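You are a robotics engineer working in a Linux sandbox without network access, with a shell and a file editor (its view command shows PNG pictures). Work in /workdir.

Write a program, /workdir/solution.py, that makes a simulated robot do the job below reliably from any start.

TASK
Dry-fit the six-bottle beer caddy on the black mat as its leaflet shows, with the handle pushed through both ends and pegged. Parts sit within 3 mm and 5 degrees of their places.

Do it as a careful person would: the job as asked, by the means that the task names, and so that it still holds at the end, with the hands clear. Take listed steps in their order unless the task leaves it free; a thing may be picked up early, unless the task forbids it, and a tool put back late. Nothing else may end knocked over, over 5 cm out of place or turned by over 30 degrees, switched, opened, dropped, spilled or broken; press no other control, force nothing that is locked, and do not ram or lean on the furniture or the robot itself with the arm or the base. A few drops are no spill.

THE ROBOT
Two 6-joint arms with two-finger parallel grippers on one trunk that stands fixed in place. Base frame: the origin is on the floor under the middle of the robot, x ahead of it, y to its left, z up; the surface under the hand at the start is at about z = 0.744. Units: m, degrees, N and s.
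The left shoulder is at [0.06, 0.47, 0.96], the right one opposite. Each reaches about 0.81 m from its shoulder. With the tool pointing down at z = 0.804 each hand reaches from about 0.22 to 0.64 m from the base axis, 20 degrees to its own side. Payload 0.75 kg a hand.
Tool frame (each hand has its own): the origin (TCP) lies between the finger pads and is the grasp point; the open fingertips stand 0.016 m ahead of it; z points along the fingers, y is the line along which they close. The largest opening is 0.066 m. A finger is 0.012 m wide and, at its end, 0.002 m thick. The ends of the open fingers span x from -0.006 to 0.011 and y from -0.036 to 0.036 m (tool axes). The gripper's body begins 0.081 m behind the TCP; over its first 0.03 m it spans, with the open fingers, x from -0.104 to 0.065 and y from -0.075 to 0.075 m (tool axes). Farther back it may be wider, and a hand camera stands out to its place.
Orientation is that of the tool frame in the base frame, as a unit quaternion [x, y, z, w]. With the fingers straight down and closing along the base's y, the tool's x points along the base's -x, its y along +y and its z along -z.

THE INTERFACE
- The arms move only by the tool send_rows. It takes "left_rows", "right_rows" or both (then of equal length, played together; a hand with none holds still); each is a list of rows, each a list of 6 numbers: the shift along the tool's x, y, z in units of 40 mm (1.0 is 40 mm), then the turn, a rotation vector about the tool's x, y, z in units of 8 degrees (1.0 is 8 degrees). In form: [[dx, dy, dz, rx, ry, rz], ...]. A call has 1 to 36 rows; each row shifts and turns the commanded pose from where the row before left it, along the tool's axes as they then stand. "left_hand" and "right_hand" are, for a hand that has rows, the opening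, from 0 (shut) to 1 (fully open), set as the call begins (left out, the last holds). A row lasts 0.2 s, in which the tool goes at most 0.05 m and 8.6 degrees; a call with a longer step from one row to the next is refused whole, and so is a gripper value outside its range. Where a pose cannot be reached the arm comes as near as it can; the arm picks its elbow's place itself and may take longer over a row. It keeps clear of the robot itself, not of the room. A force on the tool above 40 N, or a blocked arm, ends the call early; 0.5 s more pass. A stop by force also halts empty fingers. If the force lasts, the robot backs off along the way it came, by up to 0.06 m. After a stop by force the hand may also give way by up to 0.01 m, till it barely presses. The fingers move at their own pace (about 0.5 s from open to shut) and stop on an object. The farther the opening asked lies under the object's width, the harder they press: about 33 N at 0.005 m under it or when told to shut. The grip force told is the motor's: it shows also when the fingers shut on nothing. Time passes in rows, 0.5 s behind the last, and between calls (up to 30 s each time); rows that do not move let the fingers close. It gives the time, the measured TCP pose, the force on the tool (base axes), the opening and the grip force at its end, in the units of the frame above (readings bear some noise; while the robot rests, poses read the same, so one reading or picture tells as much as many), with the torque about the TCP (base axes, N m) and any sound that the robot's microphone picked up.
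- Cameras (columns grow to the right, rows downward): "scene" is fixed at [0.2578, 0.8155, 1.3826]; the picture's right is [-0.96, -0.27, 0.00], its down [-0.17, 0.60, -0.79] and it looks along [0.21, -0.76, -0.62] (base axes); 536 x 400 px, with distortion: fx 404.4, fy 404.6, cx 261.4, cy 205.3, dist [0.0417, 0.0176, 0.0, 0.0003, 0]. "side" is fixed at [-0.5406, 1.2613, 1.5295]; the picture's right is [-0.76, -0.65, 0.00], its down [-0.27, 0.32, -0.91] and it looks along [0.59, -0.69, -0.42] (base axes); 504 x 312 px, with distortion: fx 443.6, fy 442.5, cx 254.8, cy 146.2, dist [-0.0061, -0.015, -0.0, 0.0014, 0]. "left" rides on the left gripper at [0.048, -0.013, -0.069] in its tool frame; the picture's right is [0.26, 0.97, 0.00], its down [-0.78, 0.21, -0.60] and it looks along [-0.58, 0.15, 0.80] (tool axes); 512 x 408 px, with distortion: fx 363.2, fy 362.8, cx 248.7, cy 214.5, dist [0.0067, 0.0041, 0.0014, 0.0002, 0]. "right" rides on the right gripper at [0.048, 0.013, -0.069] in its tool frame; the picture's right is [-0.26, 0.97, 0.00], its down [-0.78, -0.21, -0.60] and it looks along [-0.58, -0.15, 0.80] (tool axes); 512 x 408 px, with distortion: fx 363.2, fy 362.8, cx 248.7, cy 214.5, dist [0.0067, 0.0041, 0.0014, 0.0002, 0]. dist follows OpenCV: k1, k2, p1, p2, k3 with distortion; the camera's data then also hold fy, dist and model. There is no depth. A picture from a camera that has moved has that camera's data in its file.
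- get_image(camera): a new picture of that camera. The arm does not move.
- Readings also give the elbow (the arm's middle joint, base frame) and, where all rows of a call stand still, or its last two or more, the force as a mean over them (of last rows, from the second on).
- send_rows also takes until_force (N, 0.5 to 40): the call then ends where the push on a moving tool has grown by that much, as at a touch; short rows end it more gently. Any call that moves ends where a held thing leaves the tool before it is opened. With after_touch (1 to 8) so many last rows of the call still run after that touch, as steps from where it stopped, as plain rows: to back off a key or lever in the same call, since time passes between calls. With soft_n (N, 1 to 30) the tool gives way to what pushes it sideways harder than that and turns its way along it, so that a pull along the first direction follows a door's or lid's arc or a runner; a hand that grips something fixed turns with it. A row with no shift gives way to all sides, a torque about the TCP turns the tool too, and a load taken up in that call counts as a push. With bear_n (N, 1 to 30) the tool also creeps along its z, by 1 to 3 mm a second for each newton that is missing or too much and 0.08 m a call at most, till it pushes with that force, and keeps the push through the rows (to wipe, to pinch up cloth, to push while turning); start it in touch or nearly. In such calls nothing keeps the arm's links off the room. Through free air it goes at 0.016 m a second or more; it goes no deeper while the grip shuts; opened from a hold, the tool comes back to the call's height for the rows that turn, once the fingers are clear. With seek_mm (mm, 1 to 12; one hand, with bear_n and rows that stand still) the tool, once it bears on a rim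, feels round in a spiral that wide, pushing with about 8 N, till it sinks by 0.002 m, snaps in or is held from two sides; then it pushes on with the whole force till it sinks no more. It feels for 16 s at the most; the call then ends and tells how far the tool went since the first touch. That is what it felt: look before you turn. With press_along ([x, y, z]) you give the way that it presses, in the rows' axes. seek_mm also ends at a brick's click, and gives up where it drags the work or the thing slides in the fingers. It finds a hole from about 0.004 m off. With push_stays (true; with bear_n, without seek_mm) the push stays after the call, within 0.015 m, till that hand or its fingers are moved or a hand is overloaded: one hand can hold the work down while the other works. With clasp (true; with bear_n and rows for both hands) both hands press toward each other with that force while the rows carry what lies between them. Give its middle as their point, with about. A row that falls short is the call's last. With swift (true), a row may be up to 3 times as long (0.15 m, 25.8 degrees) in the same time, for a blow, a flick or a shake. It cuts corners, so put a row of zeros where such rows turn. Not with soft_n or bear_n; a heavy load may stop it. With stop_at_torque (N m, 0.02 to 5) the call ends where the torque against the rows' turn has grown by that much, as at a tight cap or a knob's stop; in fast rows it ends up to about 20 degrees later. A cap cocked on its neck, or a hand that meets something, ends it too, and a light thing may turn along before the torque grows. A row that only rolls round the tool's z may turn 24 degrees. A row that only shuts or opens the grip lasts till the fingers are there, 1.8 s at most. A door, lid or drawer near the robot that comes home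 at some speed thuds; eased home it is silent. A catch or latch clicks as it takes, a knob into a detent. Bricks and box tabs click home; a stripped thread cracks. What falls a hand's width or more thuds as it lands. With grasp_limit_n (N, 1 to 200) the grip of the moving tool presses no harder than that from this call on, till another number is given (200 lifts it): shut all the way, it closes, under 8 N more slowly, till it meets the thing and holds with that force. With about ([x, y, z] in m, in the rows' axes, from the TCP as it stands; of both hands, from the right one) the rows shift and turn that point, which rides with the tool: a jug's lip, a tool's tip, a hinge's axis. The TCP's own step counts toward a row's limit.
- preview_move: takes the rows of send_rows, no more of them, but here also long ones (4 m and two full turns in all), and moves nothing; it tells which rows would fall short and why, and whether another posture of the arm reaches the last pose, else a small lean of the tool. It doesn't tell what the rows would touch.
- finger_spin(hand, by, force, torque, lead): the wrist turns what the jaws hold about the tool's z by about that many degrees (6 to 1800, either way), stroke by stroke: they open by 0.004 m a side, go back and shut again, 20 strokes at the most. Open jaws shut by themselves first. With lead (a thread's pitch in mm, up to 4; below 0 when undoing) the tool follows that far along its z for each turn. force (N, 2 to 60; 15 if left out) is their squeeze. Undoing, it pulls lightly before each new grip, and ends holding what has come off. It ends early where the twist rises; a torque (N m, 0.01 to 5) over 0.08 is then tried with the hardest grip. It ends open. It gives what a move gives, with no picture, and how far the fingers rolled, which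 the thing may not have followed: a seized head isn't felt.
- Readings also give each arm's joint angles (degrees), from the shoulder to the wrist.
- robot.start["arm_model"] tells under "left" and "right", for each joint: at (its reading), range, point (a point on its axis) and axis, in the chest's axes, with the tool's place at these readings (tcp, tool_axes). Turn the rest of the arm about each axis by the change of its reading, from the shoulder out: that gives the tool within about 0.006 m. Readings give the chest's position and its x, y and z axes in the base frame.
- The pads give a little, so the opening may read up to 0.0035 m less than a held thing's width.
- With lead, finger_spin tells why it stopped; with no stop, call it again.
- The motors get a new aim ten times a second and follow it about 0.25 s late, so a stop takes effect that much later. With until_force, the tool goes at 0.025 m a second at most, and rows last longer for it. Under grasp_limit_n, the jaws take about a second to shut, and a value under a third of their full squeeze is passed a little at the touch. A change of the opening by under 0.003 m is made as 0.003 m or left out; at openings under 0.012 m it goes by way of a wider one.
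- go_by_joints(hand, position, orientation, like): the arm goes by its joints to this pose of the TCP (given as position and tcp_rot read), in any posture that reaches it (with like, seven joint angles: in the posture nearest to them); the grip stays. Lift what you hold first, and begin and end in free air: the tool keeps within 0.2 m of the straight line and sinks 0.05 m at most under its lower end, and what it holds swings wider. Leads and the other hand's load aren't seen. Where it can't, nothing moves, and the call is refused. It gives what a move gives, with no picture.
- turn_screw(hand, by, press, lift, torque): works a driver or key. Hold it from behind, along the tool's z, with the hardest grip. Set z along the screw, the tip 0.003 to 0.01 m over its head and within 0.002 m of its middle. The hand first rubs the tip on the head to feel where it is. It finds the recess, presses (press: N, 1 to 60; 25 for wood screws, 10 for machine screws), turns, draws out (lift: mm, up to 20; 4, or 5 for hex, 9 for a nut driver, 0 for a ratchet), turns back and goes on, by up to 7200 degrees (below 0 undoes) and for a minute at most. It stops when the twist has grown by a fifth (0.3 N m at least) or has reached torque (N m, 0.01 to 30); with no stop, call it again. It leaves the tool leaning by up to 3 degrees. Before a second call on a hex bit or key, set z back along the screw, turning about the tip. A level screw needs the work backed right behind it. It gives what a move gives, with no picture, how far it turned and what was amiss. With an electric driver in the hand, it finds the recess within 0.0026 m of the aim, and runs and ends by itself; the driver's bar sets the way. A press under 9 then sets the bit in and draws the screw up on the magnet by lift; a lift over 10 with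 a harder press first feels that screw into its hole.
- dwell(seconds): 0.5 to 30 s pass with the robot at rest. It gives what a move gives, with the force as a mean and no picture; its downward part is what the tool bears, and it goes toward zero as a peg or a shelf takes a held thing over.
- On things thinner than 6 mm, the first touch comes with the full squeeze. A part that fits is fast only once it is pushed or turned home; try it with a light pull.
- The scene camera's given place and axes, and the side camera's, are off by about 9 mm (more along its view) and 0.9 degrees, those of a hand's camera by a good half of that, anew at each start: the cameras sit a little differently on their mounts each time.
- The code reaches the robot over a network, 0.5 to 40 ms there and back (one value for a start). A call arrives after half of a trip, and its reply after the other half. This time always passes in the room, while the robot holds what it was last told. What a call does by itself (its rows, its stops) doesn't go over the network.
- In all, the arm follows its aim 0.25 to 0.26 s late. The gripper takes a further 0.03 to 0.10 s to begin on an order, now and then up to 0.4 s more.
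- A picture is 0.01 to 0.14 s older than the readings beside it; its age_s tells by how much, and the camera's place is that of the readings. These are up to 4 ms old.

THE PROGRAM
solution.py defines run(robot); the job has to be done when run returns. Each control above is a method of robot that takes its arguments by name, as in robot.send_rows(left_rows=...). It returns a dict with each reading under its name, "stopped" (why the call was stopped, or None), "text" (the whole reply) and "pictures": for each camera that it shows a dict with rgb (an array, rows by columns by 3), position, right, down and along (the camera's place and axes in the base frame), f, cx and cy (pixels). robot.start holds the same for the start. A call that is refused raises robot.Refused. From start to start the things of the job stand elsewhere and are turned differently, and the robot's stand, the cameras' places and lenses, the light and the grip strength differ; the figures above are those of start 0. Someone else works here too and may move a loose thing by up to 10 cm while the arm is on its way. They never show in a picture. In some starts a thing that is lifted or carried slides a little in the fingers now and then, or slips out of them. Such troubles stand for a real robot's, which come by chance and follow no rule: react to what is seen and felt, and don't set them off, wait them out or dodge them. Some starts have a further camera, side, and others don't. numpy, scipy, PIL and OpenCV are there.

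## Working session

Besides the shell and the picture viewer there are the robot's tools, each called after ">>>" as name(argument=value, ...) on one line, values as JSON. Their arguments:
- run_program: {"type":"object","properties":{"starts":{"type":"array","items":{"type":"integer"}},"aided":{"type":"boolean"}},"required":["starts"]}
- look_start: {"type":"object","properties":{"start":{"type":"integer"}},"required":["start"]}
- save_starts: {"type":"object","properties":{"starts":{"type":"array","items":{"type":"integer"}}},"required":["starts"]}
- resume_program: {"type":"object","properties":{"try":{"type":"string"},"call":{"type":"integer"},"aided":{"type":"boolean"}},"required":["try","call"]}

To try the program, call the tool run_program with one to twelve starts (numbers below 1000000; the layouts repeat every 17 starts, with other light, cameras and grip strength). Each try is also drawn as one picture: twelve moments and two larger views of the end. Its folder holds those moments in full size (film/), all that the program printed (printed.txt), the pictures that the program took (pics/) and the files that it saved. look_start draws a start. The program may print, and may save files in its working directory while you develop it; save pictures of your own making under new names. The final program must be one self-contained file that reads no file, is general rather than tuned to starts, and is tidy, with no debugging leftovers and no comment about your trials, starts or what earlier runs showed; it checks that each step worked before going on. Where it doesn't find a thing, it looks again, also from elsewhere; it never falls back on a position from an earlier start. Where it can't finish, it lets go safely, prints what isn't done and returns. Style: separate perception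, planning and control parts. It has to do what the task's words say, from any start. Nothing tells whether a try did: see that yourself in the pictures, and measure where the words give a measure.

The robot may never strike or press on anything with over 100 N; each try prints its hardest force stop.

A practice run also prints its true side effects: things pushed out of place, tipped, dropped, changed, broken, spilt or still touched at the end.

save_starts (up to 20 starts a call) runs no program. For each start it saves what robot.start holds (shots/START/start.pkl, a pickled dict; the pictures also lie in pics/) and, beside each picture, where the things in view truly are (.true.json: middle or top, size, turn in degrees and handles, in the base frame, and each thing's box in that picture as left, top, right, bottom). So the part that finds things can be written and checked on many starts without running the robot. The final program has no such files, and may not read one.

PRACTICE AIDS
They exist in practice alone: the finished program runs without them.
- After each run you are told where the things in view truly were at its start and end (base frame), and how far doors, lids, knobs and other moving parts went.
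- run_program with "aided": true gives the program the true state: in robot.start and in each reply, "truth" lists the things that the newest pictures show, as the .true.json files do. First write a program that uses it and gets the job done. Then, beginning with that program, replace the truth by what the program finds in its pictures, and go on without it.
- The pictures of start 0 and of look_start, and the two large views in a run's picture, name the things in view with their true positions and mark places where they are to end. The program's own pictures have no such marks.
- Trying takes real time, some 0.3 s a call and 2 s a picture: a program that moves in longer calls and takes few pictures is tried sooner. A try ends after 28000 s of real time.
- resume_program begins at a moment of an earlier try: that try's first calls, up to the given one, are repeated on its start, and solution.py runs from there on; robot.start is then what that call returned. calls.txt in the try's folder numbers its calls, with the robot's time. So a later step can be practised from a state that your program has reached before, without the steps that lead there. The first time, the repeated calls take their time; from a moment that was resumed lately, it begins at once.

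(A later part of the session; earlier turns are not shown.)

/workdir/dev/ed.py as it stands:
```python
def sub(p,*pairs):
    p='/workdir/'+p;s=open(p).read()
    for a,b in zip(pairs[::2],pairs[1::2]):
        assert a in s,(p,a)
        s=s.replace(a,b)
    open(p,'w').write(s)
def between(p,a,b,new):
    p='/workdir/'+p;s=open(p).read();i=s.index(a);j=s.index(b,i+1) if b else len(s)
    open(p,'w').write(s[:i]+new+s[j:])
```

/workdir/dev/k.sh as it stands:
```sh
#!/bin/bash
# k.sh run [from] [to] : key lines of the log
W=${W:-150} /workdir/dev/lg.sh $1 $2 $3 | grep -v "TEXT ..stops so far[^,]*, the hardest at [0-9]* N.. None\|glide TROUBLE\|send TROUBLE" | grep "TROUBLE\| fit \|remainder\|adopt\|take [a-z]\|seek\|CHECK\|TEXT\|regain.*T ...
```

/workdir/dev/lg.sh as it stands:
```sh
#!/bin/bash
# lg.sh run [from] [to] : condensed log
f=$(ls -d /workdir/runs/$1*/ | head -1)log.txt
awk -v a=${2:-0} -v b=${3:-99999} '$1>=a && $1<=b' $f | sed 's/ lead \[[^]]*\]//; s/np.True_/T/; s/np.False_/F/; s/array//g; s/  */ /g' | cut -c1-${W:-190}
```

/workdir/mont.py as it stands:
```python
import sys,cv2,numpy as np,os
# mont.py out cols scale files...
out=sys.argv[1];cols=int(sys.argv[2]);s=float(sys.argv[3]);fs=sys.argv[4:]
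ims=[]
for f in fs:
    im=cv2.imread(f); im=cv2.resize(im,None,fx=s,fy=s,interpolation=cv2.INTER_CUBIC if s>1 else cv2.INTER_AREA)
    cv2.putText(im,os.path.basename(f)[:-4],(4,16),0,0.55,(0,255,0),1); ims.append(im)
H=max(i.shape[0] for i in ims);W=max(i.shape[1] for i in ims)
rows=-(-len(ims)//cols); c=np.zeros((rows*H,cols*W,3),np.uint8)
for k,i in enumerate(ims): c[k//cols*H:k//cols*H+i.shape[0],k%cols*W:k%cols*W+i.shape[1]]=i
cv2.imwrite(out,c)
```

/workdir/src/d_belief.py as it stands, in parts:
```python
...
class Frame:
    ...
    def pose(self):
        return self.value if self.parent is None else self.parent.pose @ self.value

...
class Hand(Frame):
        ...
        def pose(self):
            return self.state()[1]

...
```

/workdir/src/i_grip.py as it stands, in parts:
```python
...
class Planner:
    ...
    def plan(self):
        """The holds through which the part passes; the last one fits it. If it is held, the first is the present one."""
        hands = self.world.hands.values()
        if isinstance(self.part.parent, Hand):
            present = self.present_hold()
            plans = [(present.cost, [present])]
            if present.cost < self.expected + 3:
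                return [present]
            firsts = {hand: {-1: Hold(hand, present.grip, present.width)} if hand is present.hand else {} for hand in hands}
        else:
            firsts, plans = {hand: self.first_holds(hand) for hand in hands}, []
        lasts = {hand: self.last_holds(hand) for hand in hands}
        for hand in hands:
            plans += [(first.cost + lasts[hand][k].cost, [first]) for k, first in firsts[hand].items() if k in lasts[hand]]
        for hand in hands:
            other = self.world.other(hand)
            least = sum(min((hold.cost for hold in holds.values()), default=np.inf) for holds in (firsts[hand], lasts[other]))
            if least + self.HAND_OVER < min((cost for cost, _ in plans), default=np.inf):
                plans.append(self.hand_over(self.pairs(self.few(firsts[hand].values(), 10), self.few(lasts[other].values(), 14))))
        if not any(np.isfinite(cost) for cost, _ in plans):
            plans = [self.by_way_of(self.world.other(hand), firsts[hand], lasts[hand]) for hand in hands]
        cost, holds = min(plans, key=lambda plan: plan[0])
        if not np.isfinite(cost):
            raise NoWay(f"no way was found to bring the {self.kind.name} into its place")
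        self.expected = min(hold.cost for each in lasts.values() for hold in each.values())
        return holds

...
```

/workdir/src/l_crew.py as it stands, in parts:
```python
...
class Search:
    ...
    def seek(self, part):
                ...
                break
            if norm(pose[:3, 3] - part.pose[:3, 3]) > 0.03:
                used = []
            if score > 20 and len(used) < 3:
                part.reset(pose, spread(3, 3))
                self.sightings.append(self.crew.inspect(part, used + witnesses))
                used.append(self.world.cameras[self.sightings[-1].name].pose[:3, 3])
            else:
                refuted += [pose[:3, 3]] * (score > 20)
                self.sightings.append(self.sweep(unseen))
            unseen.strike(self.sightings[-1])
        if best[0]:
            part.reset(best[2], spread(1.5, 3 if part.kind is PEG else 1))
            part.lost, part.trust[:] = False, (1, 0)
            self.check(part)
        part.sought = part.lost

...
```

```bash
cd /workdir && python3 - <<'E'
exec(open('/workdir/dev/ed.py').read())
sub('src/l_crew.py','''                refuted += [pose[:3, 3]] * (score > 20)
''','''                refuted += [pose[:3, 3]] if score > 20 else []
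''')
sub('src/i_grip.py','''        self.expected = min(hold.cost for each in lasts.values() for hold in each.values())
''','''        self.expected = min((hold.cost for each in lasts.values() for hold in each.values()), default=cost)
''')
E
dev/k.sh 021_start9 | cut -c1-130 | sed -n '1,8p;/CHECKPOINT 2/,$p' | grep -v "take [esl]"; echo; dev/k.sh 021_start1;  W=200 dev/lg.sh 021_start1 | grep "best -> \["
```

```text
0 CHECKPOINT 0 survey 0
0 regain -> ('handle0', True)
0 regain -> ('pale_slat1', True)
5 regain slide True handle0 [-7.7 -0.2 -0.3 -0.2 0.4 -0.1]
7 seek red_slat0
10 seek -> (False, '[480. 160. 753.] x[-1. 0. 0.01] z[0.01 0.4 0.91]')
10 seek peg0
12 seek -> (False, '[263. 203. 766.] x[-0.35 0.94 -0.01] z[0.02 0.02 1. ]')
49 CHECKPOINT 2 end panel 49
58 fit end_panel0 f0.0 right c[ -0. 0. 130.] tilt 68 head -4 q[ 51. 38. 92. -93. 50. -55.] cost 0.0
66 rem 0.3 a 0.4 off [-0.1 -0.2 0.3 -0.3 0.3 -0.1]
68 rem 2.9 a 0.5 off [ 0.4 -0.2 2.9 -0.3 -0.2 -0.5]
71 fit -> (([ 0.1, -0.4, 0.3, 0.2, -0.1, -0.3]), 'floor', ([ 0.5, -0.9, 1.1, -0. , 0. , -3.3]))
71 adopt -> ('end_panel0', T, ([ 0.1, -0.4, 0.3, 0.2, -0.1, -0.3]))
71 CHECKPOINT 3 end panel 71
88 fit end_panel1 f0.0 left c[ 0. -0. 130.] tilt 75 head -4 q[ 50. 42. 91. -111. 48. -45.] cost 0.0
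102 rem 0.0 a 1.3 off [ 0.8 0.9 0. -0.1 -0.3 -0.1]
104 rem 2.1 a 0.6 off [ 0.5 0.3 2.1 0. -0.2 0.1]
107 fit -> (([ 0.3, 0.4, -0. , 0. , -0.2, 0.1]), 'floor', ([ 0.7, -0.7, 0.8, 0.1, 0. , -3.3]))
107 adopt -> ('end_panel1', T, ([ 0.3, 0.4, -0. , 0. , -0.2, 0.1]))
107 CHECKPOINT 4 long divider 107
114 fit long_divider0 f1.4 right c[-12. -0. 65.] tilt 26 head 56 q[ 43. 59. 42. 7. 53. -48.] cost 1.8
127 rem 3.6 a 1.3 off [-0.7 1.9 3.2 0.1 0.2 -0. ]
134 fit -> (([-0.5, 0. , -0. , 0.5, 0. , 0. ]), 'floor', ([ 0.4, -0.8, 0.6, 0.1, 0. , -3.3]))
134 adopt -> ('long_divider0', T, ([-0.5, 0. , -0. , 0.5, 0. , 0. ]))
134 CHECKPOINT 5 short divider 134
142 fit short_divider0 f0.0 right c[-39. 0. 61.] tilt 38 head -4 q[ 54. 50. 65. -41. 51. -99.] cost 0.0
150 rem 1.4 a 1.7 off [ 0.3 1.7 1.4 -0. 0.1 0.1]
152 regain -> ('short_divider0', True)
152 rem 35.0 a 4.9 off [ 4.1 2.4 35.1 -1.7 -1.8 -2. ]
155 rem 36.2 a 10.0 off [ 4.9 9.7 36.3 2.3 1.8 0.5]
158 rem 36.1 a 8.5 off [ 5. 6.4 36.3 2.3 2.1 0.1]
161 rem 6.7 a 2.5 off [0.5 2.5 6.8 1.1 1.4 0.5]
163 rem 6.0 a 3.4 off [1.9 1.7 6. 1.3 1.2 0.1]
165 rem 4.7 a 3.0 off [ 1.9 1.8 4.8 1.6 0.9 -0.6]
167 rem 3.3 a 1.8 off [ 2.1 1.5 3.3 1.3 -0.3 -1.5]
170 fit -> (([ 0. , 1. , -0.3, 0.9, -0.3, -0.9]), 'floor', ([ 0.5, -0.5, 0.7, 0.2, -0. , -3.3]))
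170 adopt -> ('short_divider0', T, ([ 0. , 1. , -0.3, 0.9, -0.3, -0.9]))
170 CHECKPOINT 6 short divider 170
177 fit short_divider1 f0.0 right c[-57. -0. 61.] tilt 52 head -4 q[ 62. 63. 44. -56. 60. 90.] cost 1.7
185 rem -0.3 a 0.2 off [ 0. -0.1 -0.3 0.3 -0.3 0.1]
187 rem 2.5 a 0.5 off [ 0.5 -0.2 2.5 0.3 -0.4 -0.4]
190 fit -> (([ 0.4, 1.1, -0.2, -0.1, -0.4, -0.5]), 'floor', ([ 0.5, -0.7, 0.6, 0.1, 0. , -3.6]))
190 adopt -> ('short_divider1', T, ([ 0.4, 1.1, -0.2, -0.1, -0.4, -0.5]))
190 CHECKPOINT 7 pale slat 190
190 take pale_slat0 left c[-18. 0. 0.] tilt 15 head 1 q[ 35. 25. 118. -20. 26. 51.] cost 0.5
200 take pale_slat0 right c[-125. 0. -9.] tilt 36 head 62 q[ 56. 0. 95. 5. 50. -10.] cost 9.3
208 fit pale_slat0 f1.5 right c[-124. -0. -8.] tilt 52 head 86 q[16. 61. 51. 58. 61. 83.] cost 8.8
224 rem 3.1 a 1.7 off [-0.2 -1. 1.3 0.5 -1. 0.3]
226 rem 3.6 a 1.8 off [ 1.8 0.4 3.2 0.5 -0.2 0.3]
229 fit -> (([-1.9, 0.2, 0.7, -0. , 0.5, 0.2]), 'floor', ([ 0.4, -0.1, 0.6, 0.1, 0. , -3.6]))
229 adopt -> ('pale_slat0', T, ([-1.9, 0.2, 0.7, -0. , 0.5, 0.2]))
229 CHECKPOINT 8 pale slat 229
229 take pale_slat1 left c[0. 0. 7.] tilt 23 head 177 q[ 21. 40. 88. 7. 73. -163.] cost 2.2
236 fit pale_slat1 f1.5 left c[ 0. -0. 7.] tilt 22 head -94 q[ 43. 59. 42. 19. 66. -57.] cost 2.6
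250 rem 13.0 a 2.5 off [-1. 1.5 1.3 -0.3 6.1 -0.5]
258 rem -0.4 a 2.9 off [-1.1 2.1 -0.7 0.3 0.2 0.3]
260 rem 1.8 a 2.2 off [1.4 0.8 1.3 0.1 0.3 0.3]
263 fit -> (([-3.3, 0.3, 0.1, 1.3, 0.1, 0.1]), 'floor', ([ 1.4, -0.8, 0.5, 0.2, -0. , -3.5]))
263 adopt -> ('pale_slat1', T, ([-3.3, 0.3, 0.1, 1.3, 0.1, 0.1]))
263 CHECKPOINT 9 red slat 263
263 take red_slat0 left c[55. 0. 7.] tilt 23 head -91 q[32. 37. 98. 34. 38. 5.] cost 1.7
271 take red_slat0 right c[125. -0. -9.] tilt 44 head 66 q[ 55. -5. 84. 9. 57. -34.] cost 8.8
275 regain slide True red_slat0 [-62. 0. 0. 0. 0. 0.]
281 take TROUBLE the fingers missed the red slat
282 regain slide True red_slat0 [ 0.3 -0. -0.1 0. -0.1 0. ]
283 take red_slat0 right c[-125. 0. -9.] tilt 54 head 93 q[ 40. 13. 56. 42. 76. -47.] cost 8.9
286 regain slide True red_slat0 [26. 0. 0. 0. 0. 0.]
287 take red_slat0 right c[-125. 0. -9.] tilt 51 head 79 q[ 54. 13. 71. 25. 50. -32.] cost 8.9
289 regain slide True red_slat0 [18. 0. 0. 0. 0. 0.]
295 fit red_slat0 f2.7 right c[-125. -0. -8.] tilt 51 head 86 q[16. 56. 50. 54. 64. 90.] cost 8.2
299 regain slide True red_slat0 [50. -0. 0. 0. 0. 0.]
301 regain slide True red_slat0 [100. 0. 0. 0. 0. 0.]
305 regain slide True red_slat0 [-51.8 0.9 -0.4 -0.4 -0.7 0.2]
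306 regain slide True red_slat0 [-99.1 -0.1 -2.1 -0.7 -2. 0.2]
308 TEXT ['stopped in row 10 (right hand): the held thing left the tool; the commanded pose is now the measured one'] stopped in r
309 line_up TROUBLE the red slat slipped out of the right hand
309 fit TROUBLE the red slat slipped out of the right hand
310 seek red_slat0

0 CHECKPOINT 0 survey 0
6 seek handle0
11 seek -> (False, '[297. 13. 761.] x[ 0.07 -1. 0. ] z[-1. -0.07 -0.03]')
11 seek pale_slat0
 6 15 best -> [389. -36. 772.] x[-0. 1. 0.02] z[ 0.35 -0.01 0.94] score 243 wit 1 [(-5, 92), (3, 95), (22, 514), (87, 444), (0, 0), (64, 290)]
 8 23 best -> [297. 15. 761.] x[ 0.07 -1. 0.01] z[-1. -0.07 -0. ] score 335 wit 1 [(17, 89), (0, 102), (4, 39), (0, 0), (0, 0), (98, 825), (124, 553)]
 10 31 best -> [298. 15. 762.] x[ 0.07 -1. -0. ] z[-1. -0.07 -0.06] score 657 wit 2 [(14, 88), (0, 100), (4, 39), (0, 0), (0, 0), (85, 737), (119, 544), (247, 859)]
 11 40 best -> [350. 15. 792.] x[-0.07 -0.99 -0.13] z[-0.66 -0.05 0.75] score 760 wit 2 [(-14, 110), (-17, 135), (-66, 443), (-106, 721), (0, 0), (-106, 695), (62, 727), (449, 1493), (453, 1510)]
 13 53 best -> [351. 25. 793.] x[-0.07 -0.99 -0.13] z[-0.66 -0.06 0.75] score 556 wit 2 [(-13, 102), (-18, 133), (-73, 445), (-118, 780), (0, 0), (-105, 672), (56, 746), (470, 1438), (457, 1447), (-21
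 15 66 best -> [351. 25. 793.] x[-0.07 -0.99 -0.13] z[-0.66 -0.06 0.75] score 452 wit 2 [(-13, 103), (-19, 138), (-71, 429), (-117, 779), (0, 0), (-109, 691), (50, 727), (431, 1431), (480, 1432), (-21
 17 80 best -> [351. 25. 793.] x[-0.06 -0.99 -0.13] z[-0.66 -0.05 0.75] score 294 wit 2 [(-13, 100), (-18, 135), (-83, 476), (-111, 781), (0, 0), (-116, 729), (30, 728), (475, 1449), (502, 1472), (-21
```

```bash
cd /workdir/runs/021_start1/ov; ls | tr '\n' ' '; python3 /workdir/mont.py /workdir/v/a.jpg 3 0.55 $(ls *_{left,right}.jpg | sort | head -6); W=250 /workdir/dev/lg.sh 021_start1 0 12 | grep "look ->\|regain\|inspect" | cut -c1-250
```

```text
0000_regain.jpg 0003_left.jpg 0006_regain.jpg 0006_right.jpg 0008_right.jpg 0010_left.jpg 0011_left.jpg 0013_left.jpg 0015_left.jpg 0017_left.jpg  0 5 regain -> ('pale_slat0', False)
 0 5 inspect pale_slat2 trust [3. 0.]
 3 8 look -> left red_slat0 71/0.95 red_slat1 691/0.62 pale_slat1 1346/0.71 pale_slat2 1149/0.65 pale_slat3 873/0.75
 3 8 inspect -> trust [3. 3.]
 3 8 inspect handle0 trust [0. 0.]
 6 11 regain -> ('handle0', False)
 6 11 look -> right floor0 95/0.64 top_rail0 437/0.68 top_rail1 1405/0.55 handle0 899/-0.01!
 6 11 inspect -> trust [-1. -0.24]
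 6 15 inspect handle0 trust [0. 0.]
 8 19 look -> right floor0 626/0.74 red_slat0 159/0.66 top_rail0 1500/0.56 top_rail1 1279/0.58
 8 19 inspect -> trust [0. 0.]
 8 23 inspect handle0 trust [0. 0.]
 10 26 look -> left red_slat0 138/0.58 top_rail0 382/0.72 top_rail1 899/0.65
 10 26 inspect -> trust [0. 0.]
 10 31 inspect handle0 trust [1. 0.]
 11 34 look -> left red_slat0 137/0.48 top_rail0 393/0.40 top_rail1 899/0.51 handle0 969/0.53
 11 34 inspect -> trust [3. 2.99]
 11 40 inspect pale_slat0 trust [0. 0.]
```

View /workdir/v/a.jpg

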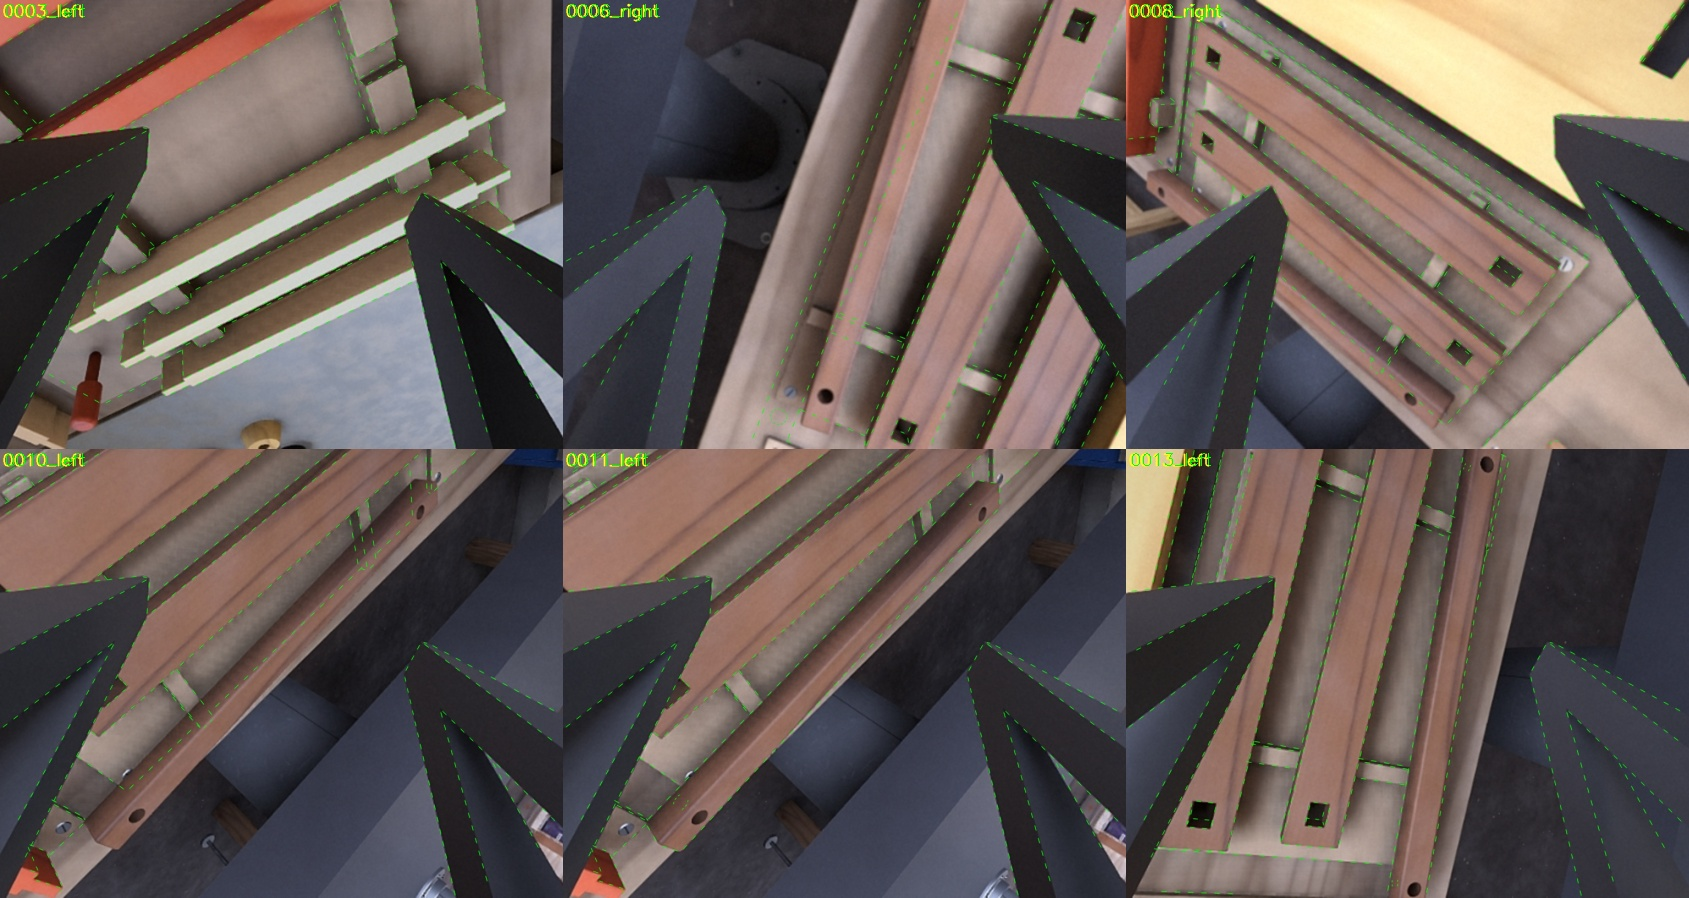

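```bash
cd /workdir && ls && wc -l src/* && cat dev/cfg && ls runs && df -h . | tail -1
```

```text
build.py
dev
grid.py
mont.py
pics
runs
shots
solution.py
src
src_bak_ctx5
src_bak_ctx6
start0
up.py
v
   123 src/a_math.py
   233 src/b_shape.py
   112 src/bb_robot.py
   129 src/bc_kit.py
   184 src/c_view.py
   320 src/d_belief.py
   271 src/e_track.py
   193 src/f_find.py
   142 src/g_space.py
   178 src/h_fit.py
   272 src/i_grip.py
   133 src/j_look.py
   153 src/k_drive.py
   141 src/l_crew.py
   274 src/m_work.py
   176 src/n_job.py
  3034 total
dict()
018_start13
018_start7
019_start13
019_start7
020_start13
020_start7
021_start1
021_start9
/dev/vda        252G  3.3G   78G   5% /
```

```bash
cd /workdir && cat src/e_track.py
```

```text
# ---------------------------------------------------------------- perception: matching edges

class Evidence:
    """How much edge (pixels) of a body a picture should show, and which share of it is there beyond chance.

    Both are given for all edges, and then for those that tell the body's place along each of its axes."""

    def __init__(self, amount=np.zeros(4), found=np.zeros(4)):
        self.amount, self.found = amount, found
        self.support = found / np.maximum(amount, 1e-6)

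    def __add__(self, other):
        return Evidence(self.amount + other.amount, self.found + other.found)

    @property
    def margin(self):
        return self.found - 0.25 * self.amount

    @property
    def votes(self):
        """What it adds to the trust in the body."""
        return np.r_[self.margin[0] / 30, (self.found[1:] - 0.15 * self.amount[1:]) / 10]

    @property
    def against(self):
        return self.votes.min() < -0.4


class Sighting:
    """One picture, set against what the world is believed to be."""

    def __init__(self, world, name, picture):
        self.world, self.belief, self.picture, self.name = world, world.belief, picture, name
        self.camera = world.cameras[name]
        self.rng = np.random.default_rng(0)
        self.play = {body: self.belief.cov[body.slot, body.slot].copy() for body in world.bodies}
        self.evidence, self.refound = {}, []

    def solids(self):
        """What can be seen: (frame, shape, pose) of the bodies and the fingers, and the boxes of the arms."""
        solids = [(body, body.shape, body.pose) for body in self.world.present()]
        screens = []
        for hand in self.world.hands.values():
            solids += [(hand, shape, pose) for shape, pose in hand.fingers()]
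            if hand is not self.camera.parent:
                screens.append(hand.boxes())
            else:
                screens += [roots.at(hand.pose @ shift(y=side * hand.opening / 2)) for side, roots in FINGER_ROOTS.items()]
        return solids, Boxes.join(screens)

    def stretches(self, frames, firm=None, spacing=12, margin=3):
        """The visible edges of some frames, with how each error moves their pixels.

        Firm edges are those that the body's own play leaves in place; firm=None takes all."""
        lens, picture, eye = self.camera.lens, self.picture, self.camera.pose
        picture.set_lens(lens.value)
        solids, screens = self.solids()
        wanted = [k for k, solid in enumerate(solids) if solid[0] in frames]
        seen = Stretches(picture, eye, [solid[1:] for solid in solids], wanted, screens, spacing, margin)
        pull = picture.flow(local(eye, seen.point)) @ eye[:3, :3].T
        pull = np.concatenate([pull, np.cross(seen.point[:, None], pull)], 2)
        flow, own = np.zeros((len(pull), 2, len(self.belief.cov))), self.camera.motion()
        still, axis = np.ones(len(pull), bool), np.ones((len(pull), 4))
        for k in np.unique(seen.owner):
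            body, mine = solids[k][0], seen.owner == k
            flow[mine] = pull[mine] @ (body.motion() - own)
            rows = np.einsum("ni,nij->nj", seen.normal[mine], pull[mine]) @ adjoint(body.pose)
            axis[mine, 1:] = unit(rows[:, :3]) ** 2
            if body in self.play and body.root is not body:
                still[mine] = np.sum(rows @ self.play[body] * rows, 1) < 2.0 ** 2
        flow[:, :, lens.slot] = np.dstack([seen.pixel - picture.centre, np.tile(np.eye(2), (len(pull), 1, 1))])
        seen.add(flow=flow, rows=np.einsum("ni,nij->nj", seen.normal, flow), firm=still, axis=axis,
                 edge=seen.edge + 1000 * seen.owner, owner=np.array([frames.index(solids[k][0]) for k in seen.owner], int))
        if firm is not None:
            seen.keep(still == firm)
        return seen

    def worth(self, seen, trust=1.0):
        """The weight of each stretch: those of one edge share its bias."""
        trust = trust * np.minimum(seen.length / 10, 1) * np.where(seen.crowded(), 0.15, 1)
        _, edge = np.unique(seen.edge, return_inverse=True)
        scale = self.picture.focal[0] / norm(seen.point - self.camera.pose[:3, 3])
        bias = (0.3 if self.name in HANDS else 1.5) ** 2 + (0.2 * MM * scale) ** 2
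        return trust / (0.4 ** 2 + bias * np.bincount(edge, trust)[edge] / 2)

    def search(self, frames, firm, start, blur):
        """The correction that lays the edges best on those of the picture; None if there is no need to search."""
        seen = self.stretches(frames, None if firm else firm, spacing=20, margin=-25 if blur > 3 else 0)
        seen.keep(self.rng.permutation(len(seen))[:260])
        leading = seen.firm | (not firm)
        if leading.sum() < 2:
            return None
        used = np.flatnonzero(np.any(seen.flow != 0, (0, 1)))
        values, vectors = np.linalg.eigh(self.belief.cov[np.ix_(used, used)])
        whiten = vectors[:, values > 1e-14] / np.sqrt(values[values > 1e-14])
        root = self.belief.cov[:, used] @ whiten
        moves, across = seen.flow.reshape(-1, len(root)) @ root, seen.rows[leading] @ root
        squares, modes = np.linalg.eigh(2 * across.T @ across / len(across))
        count = min(np.sum(squares > 1.0), 7)
        if count == 0:
            return None
        sizes, modes = np.sqrt(squares[-count:]), modes.T[-count:]
        now, moves = modes @ whiten.T @ start[used], (modes @ moves.T).astype(np.float32)
        layers = self.picture.edges.layers(seen.normal)
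        weights, pixels = (seen.length / np.where(leading, 20, 30)).astype(np.float32), seen.pixel.astype(np.float32)

        def score(steps):
            shifted = pixels + (steps.astype(np.float32) @ moves).reshape(len(steps), -1, 2)
            return self.picture.edges.near(shifted, layers, blur) @ weights - 0.15 * np.sum((steps + now) ** 2, 1)

        width = np.ones(count) * 1.3 if blur > 3 else np.minimum(1.2, 3 / sizes)
        number = int(np.clip(150 * np.prod(np.maximum(width * sizes / blur, 1)), 600, 20000))
        steps = self.rng.normal(size=(number, count)) * width * self.rng.uniform(0.3, 1.2, (number, 1))
        for jitter in (1.2, 0.8, 0.5, 0.3):
            best = steps[np.argsort(-score(steps))[:50]]
            noise = self.rng.normal(size=(1000, count)) * np.minimum(jitter * blur / sizes, 0.4)
            steps = np.vstack([best, np.repeat(best, 20, 0) + noise])
        return start + root @ (steps[np.argmax(score(steps))] @ modes)

    def solve(self, seen, start, sigma):
        """The correction that fits the stretches to the steps that lie about sigma from them."""
        likely = seen.strength * np.exp(-0.5 * ((seen.offset - seen.moved[:, None]) / sigma) ** 2)
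        total = likely.sum(1)
        misses = np.sum(likely * seen.offset, 1) / np.maximum(total, 1e-9)
        seen.add(weight=self.worth(seen, total / (total + 0.08)) / max(sigma, 1) ** 2)
        used, _, gain = self.belief.gain(seen.rows, seen.weight)
        step = gain @ (seen.rows[:, used].T @ (seen.weight * (misses + seen.rows @ start)))
        seen.add(moved=seen.rows @ (step - start))
        return step

    def probe(self, frames, firm=None):
        """The stretches, with the colour steps that lie across them."""
        seen = self.stretches(frames, firm)
        offset, strength = self.picture.steps(seen.pixel, seen.normal, seen.length, 8)
        seen.add(offset=offset, strength=strength, moved=np.zeros(len(seen)))
        return seen

    @staticmethod
    def weigh(seen, count):
        """The evidence for each of the frames."""
        near = np.abs(seen.offset - seen.moved[:, None])
        hit = np.max(seen.strength * np.exp(-0.5 * (near / 1.0) ** 2), 1, initial=0)
        chance = np.sum(seen.strength * ((near > 2.5) & (near < 8)), 1) * 0.2
        amounts = [seen.axis.T * seen.length * (seen.owner == k) for k in range(count)]
        return [Evidence(amount.sum(1), amount @ (hit - chance)) for amount in amounts]

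    def lay(self, frames, firm=None):
        """Fits the frames' edges to the picture, and keeps the result as far as the picture bears it out."""
        saved, step = self.belief.save(), np.zeros(len(self.belief.cov))

        def move_to(new):
            self.belief.restore(saved)
            self.belief.correct(new)
            return new

        searched = False
        for blur in (4, 2.5):
            found = self.search(frames, firm, step, blur)
            if found is not None:
                step, searched = move_to(found), True
        for sigmas in ((2.5, 2, 1.5), (1.5, 1.1, 0.9)):
            seen, start = self.probe(frames, firm), step
            if len(seen) < 2:
                move_to(0 * step)
                return False
            for sigma in sigmas:
                step = self.solve(seen, start, sigma)
            move_to(step)
        for k, evidence in enumerate(self.weigh(seen, len(frames))):
            doubted = evidence.margin < (np.array([10, 5, 5, 5]) if searched and len(frames) == 1 else -3)
            seen.keep((seen.owner != k) | np.all(seen.axis[:, doubted] < 0.3, 1))
        if len(seen) < 2 or sum(self.weigh(seen, len(frames)), Evidence()).margin[0] < (10 if searched else 0):
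            move_to(0 * step)
            return False
        move_to(self.solve(seen, start, 0.8))
        self.belief.cov = self.belief.narrowed(seen.rows, seen.weight)
        return True

    def absorb(self):
        """Takes the picture in. While it matches poorly, other ways to lay the edges are tried."""
        saved, tries = self.belief.save(), []
        for _ in range(3):
            self.belief.restore(saved)
            self.lay_all()
            total = self.total(self.evidence)
            tries.append((total.margin[0], self.belief.save()))
            if total.support[0] > (0.4 if self.name in HANDS else 0.3):
                return
        self.belief.restore(max(tries, key=lambda each: each[0])[1])
        self.assess()

    def lay_all(self):
        """Lays the edges that stand firmly together, and the loose ones body by body, the plainest first."""
        bodies = self.world.present()
        seen = self.stretches(bodies, spacing=25, margin=-10)
        firm, loose = (np.bincount(seen.owner, seen.length * mask, len(bodies)) for mask in (seen.firm, ~seen.firm))
        groups = [(amount / 2, [body], False) for body, amount in zip(bodies, loose)]
        for root in {body.root: None for body in bodies}:
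            family = [k for k, body in enumerate(bodies) if (body.root is root and firm[k] > 0) or body.parent is root]
            groups.append((firm[family].sum(), [bodies[k] for k in family], True))
        for amount, frames, still in sorted(groups, key=lambda group: -group[0]):
            if amount > 10:
                self.lay(frames, still)
        self.assess()

    def assess(self):
        bodies = self.world.present()
        self.evidence = dict(zip(bodies, self.weigh(self.probe(bodies), len(bodies))))
        to_bench = inv(self.world.bench.pose)
        carried = [body.boxes.grown(1.5 * MM) for body in bodies if isinstance(body.parent, Hand)]
        self.eye, self.screens = to_bench @ self.camera.pose, Boxes.join([self.arms(), *carried]).at(to_bench)

    def arms(self):
        fingers = [shape.boxes.at(pose) for hand in self.world.hands.values() for shape, pose in hand.fingers()]
        return Boxes.join([self.solids()[1], *fingers]).grown(1.5 * MM)

    def total(self, bodies):
        return sum((self.evidence[body] for body in bodies), Evidence())

    def regain(self, body):
        """Looks near its last place for a body that is not there, and for what is fitted to it."""
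        frames = self.world.family(body)
        saved, before, overall = self.belief.save(), self.total(frames), self.total(self.evidence)
        body.disturb(*body.play())
        if self.lay(frames) and (body.place is not None or body.parent is not self.world.bench or self.world.overlap(body) < 4 * MM):
            self.assess()
            after = self.total(frames)
            gain = min(after.margin[0] - max(before.margin[0], 0), self.total(self.evidence).margin[0] - overall.margin[0])
            if after.support[0] > 0.35 and not after.against and gain > 15:
                self.refound.append(body)
                return True
        self.belief.restore(saved)
        self.assess()
        return False

    def slide(self, body):
        """Shifts a long part along its length if the picture shows that it ends elsewhere."""
        clue = Clue(self.picture, self.camera.pose, self.arms(), [each for each in self.world.present() if each is not body])
        steps = frame(place=np.outer(np.arange(-50, 51) * 2 * MM, EX))
        scores = clue.score(Marks(body.shape.edges, body.shape.soft, 1200), body.pose @ steps, 2.5, body.kind.red)
        if scores.max() > scores[48:53].max() + 25:
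            body.value = body.value @ steps[np.argmax(scores)]
            body.disturb(spread((5, 0.5, 0.5), 0.3))
            self.lay([body])
            self.assess()
            self.refound.append(body)

    def regain_parts(self, recent):
        free = [part for part in self.evidence if part.kind and (part.place is None or part.kind is PANEL or part is recent)]
        for part in sorted(free, key=lambda each: self.evidence[each].margin[0]):
            if self.evidence[part].against:
                self.regain(part)
        return self.total(self.evidence).margin[0]

    def review(self, recent=None):
        """Looks again for the parts that can shift, or for the whole caddy, if the picture speaks against them."""
        caddy, saved = self.total(self.world.family(self.world.floor)), self.belief.save()
        margin = self.regain_parts(recent)
        if caddy.margin[0] < 0.08 * caddy.amount[0] - 10:
            unmoved = self.belief.save()
            self.belief.restore(saved)
            self.assess()
            if not self.regain(self.world.floor) or self.regain_parts(recent) < margin + 30:
                self.belief.restore(unmoved)
                self.assess()
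        if recent in self.evidence and recent.may_slide:
            self.slide(recent)
        for body, evidence in self.evidence.items():
            body.trust = np.full(2, 0.5) if body in self.refound else np.clip(body.trust + evidence.votes[:2], -1, 3)
```

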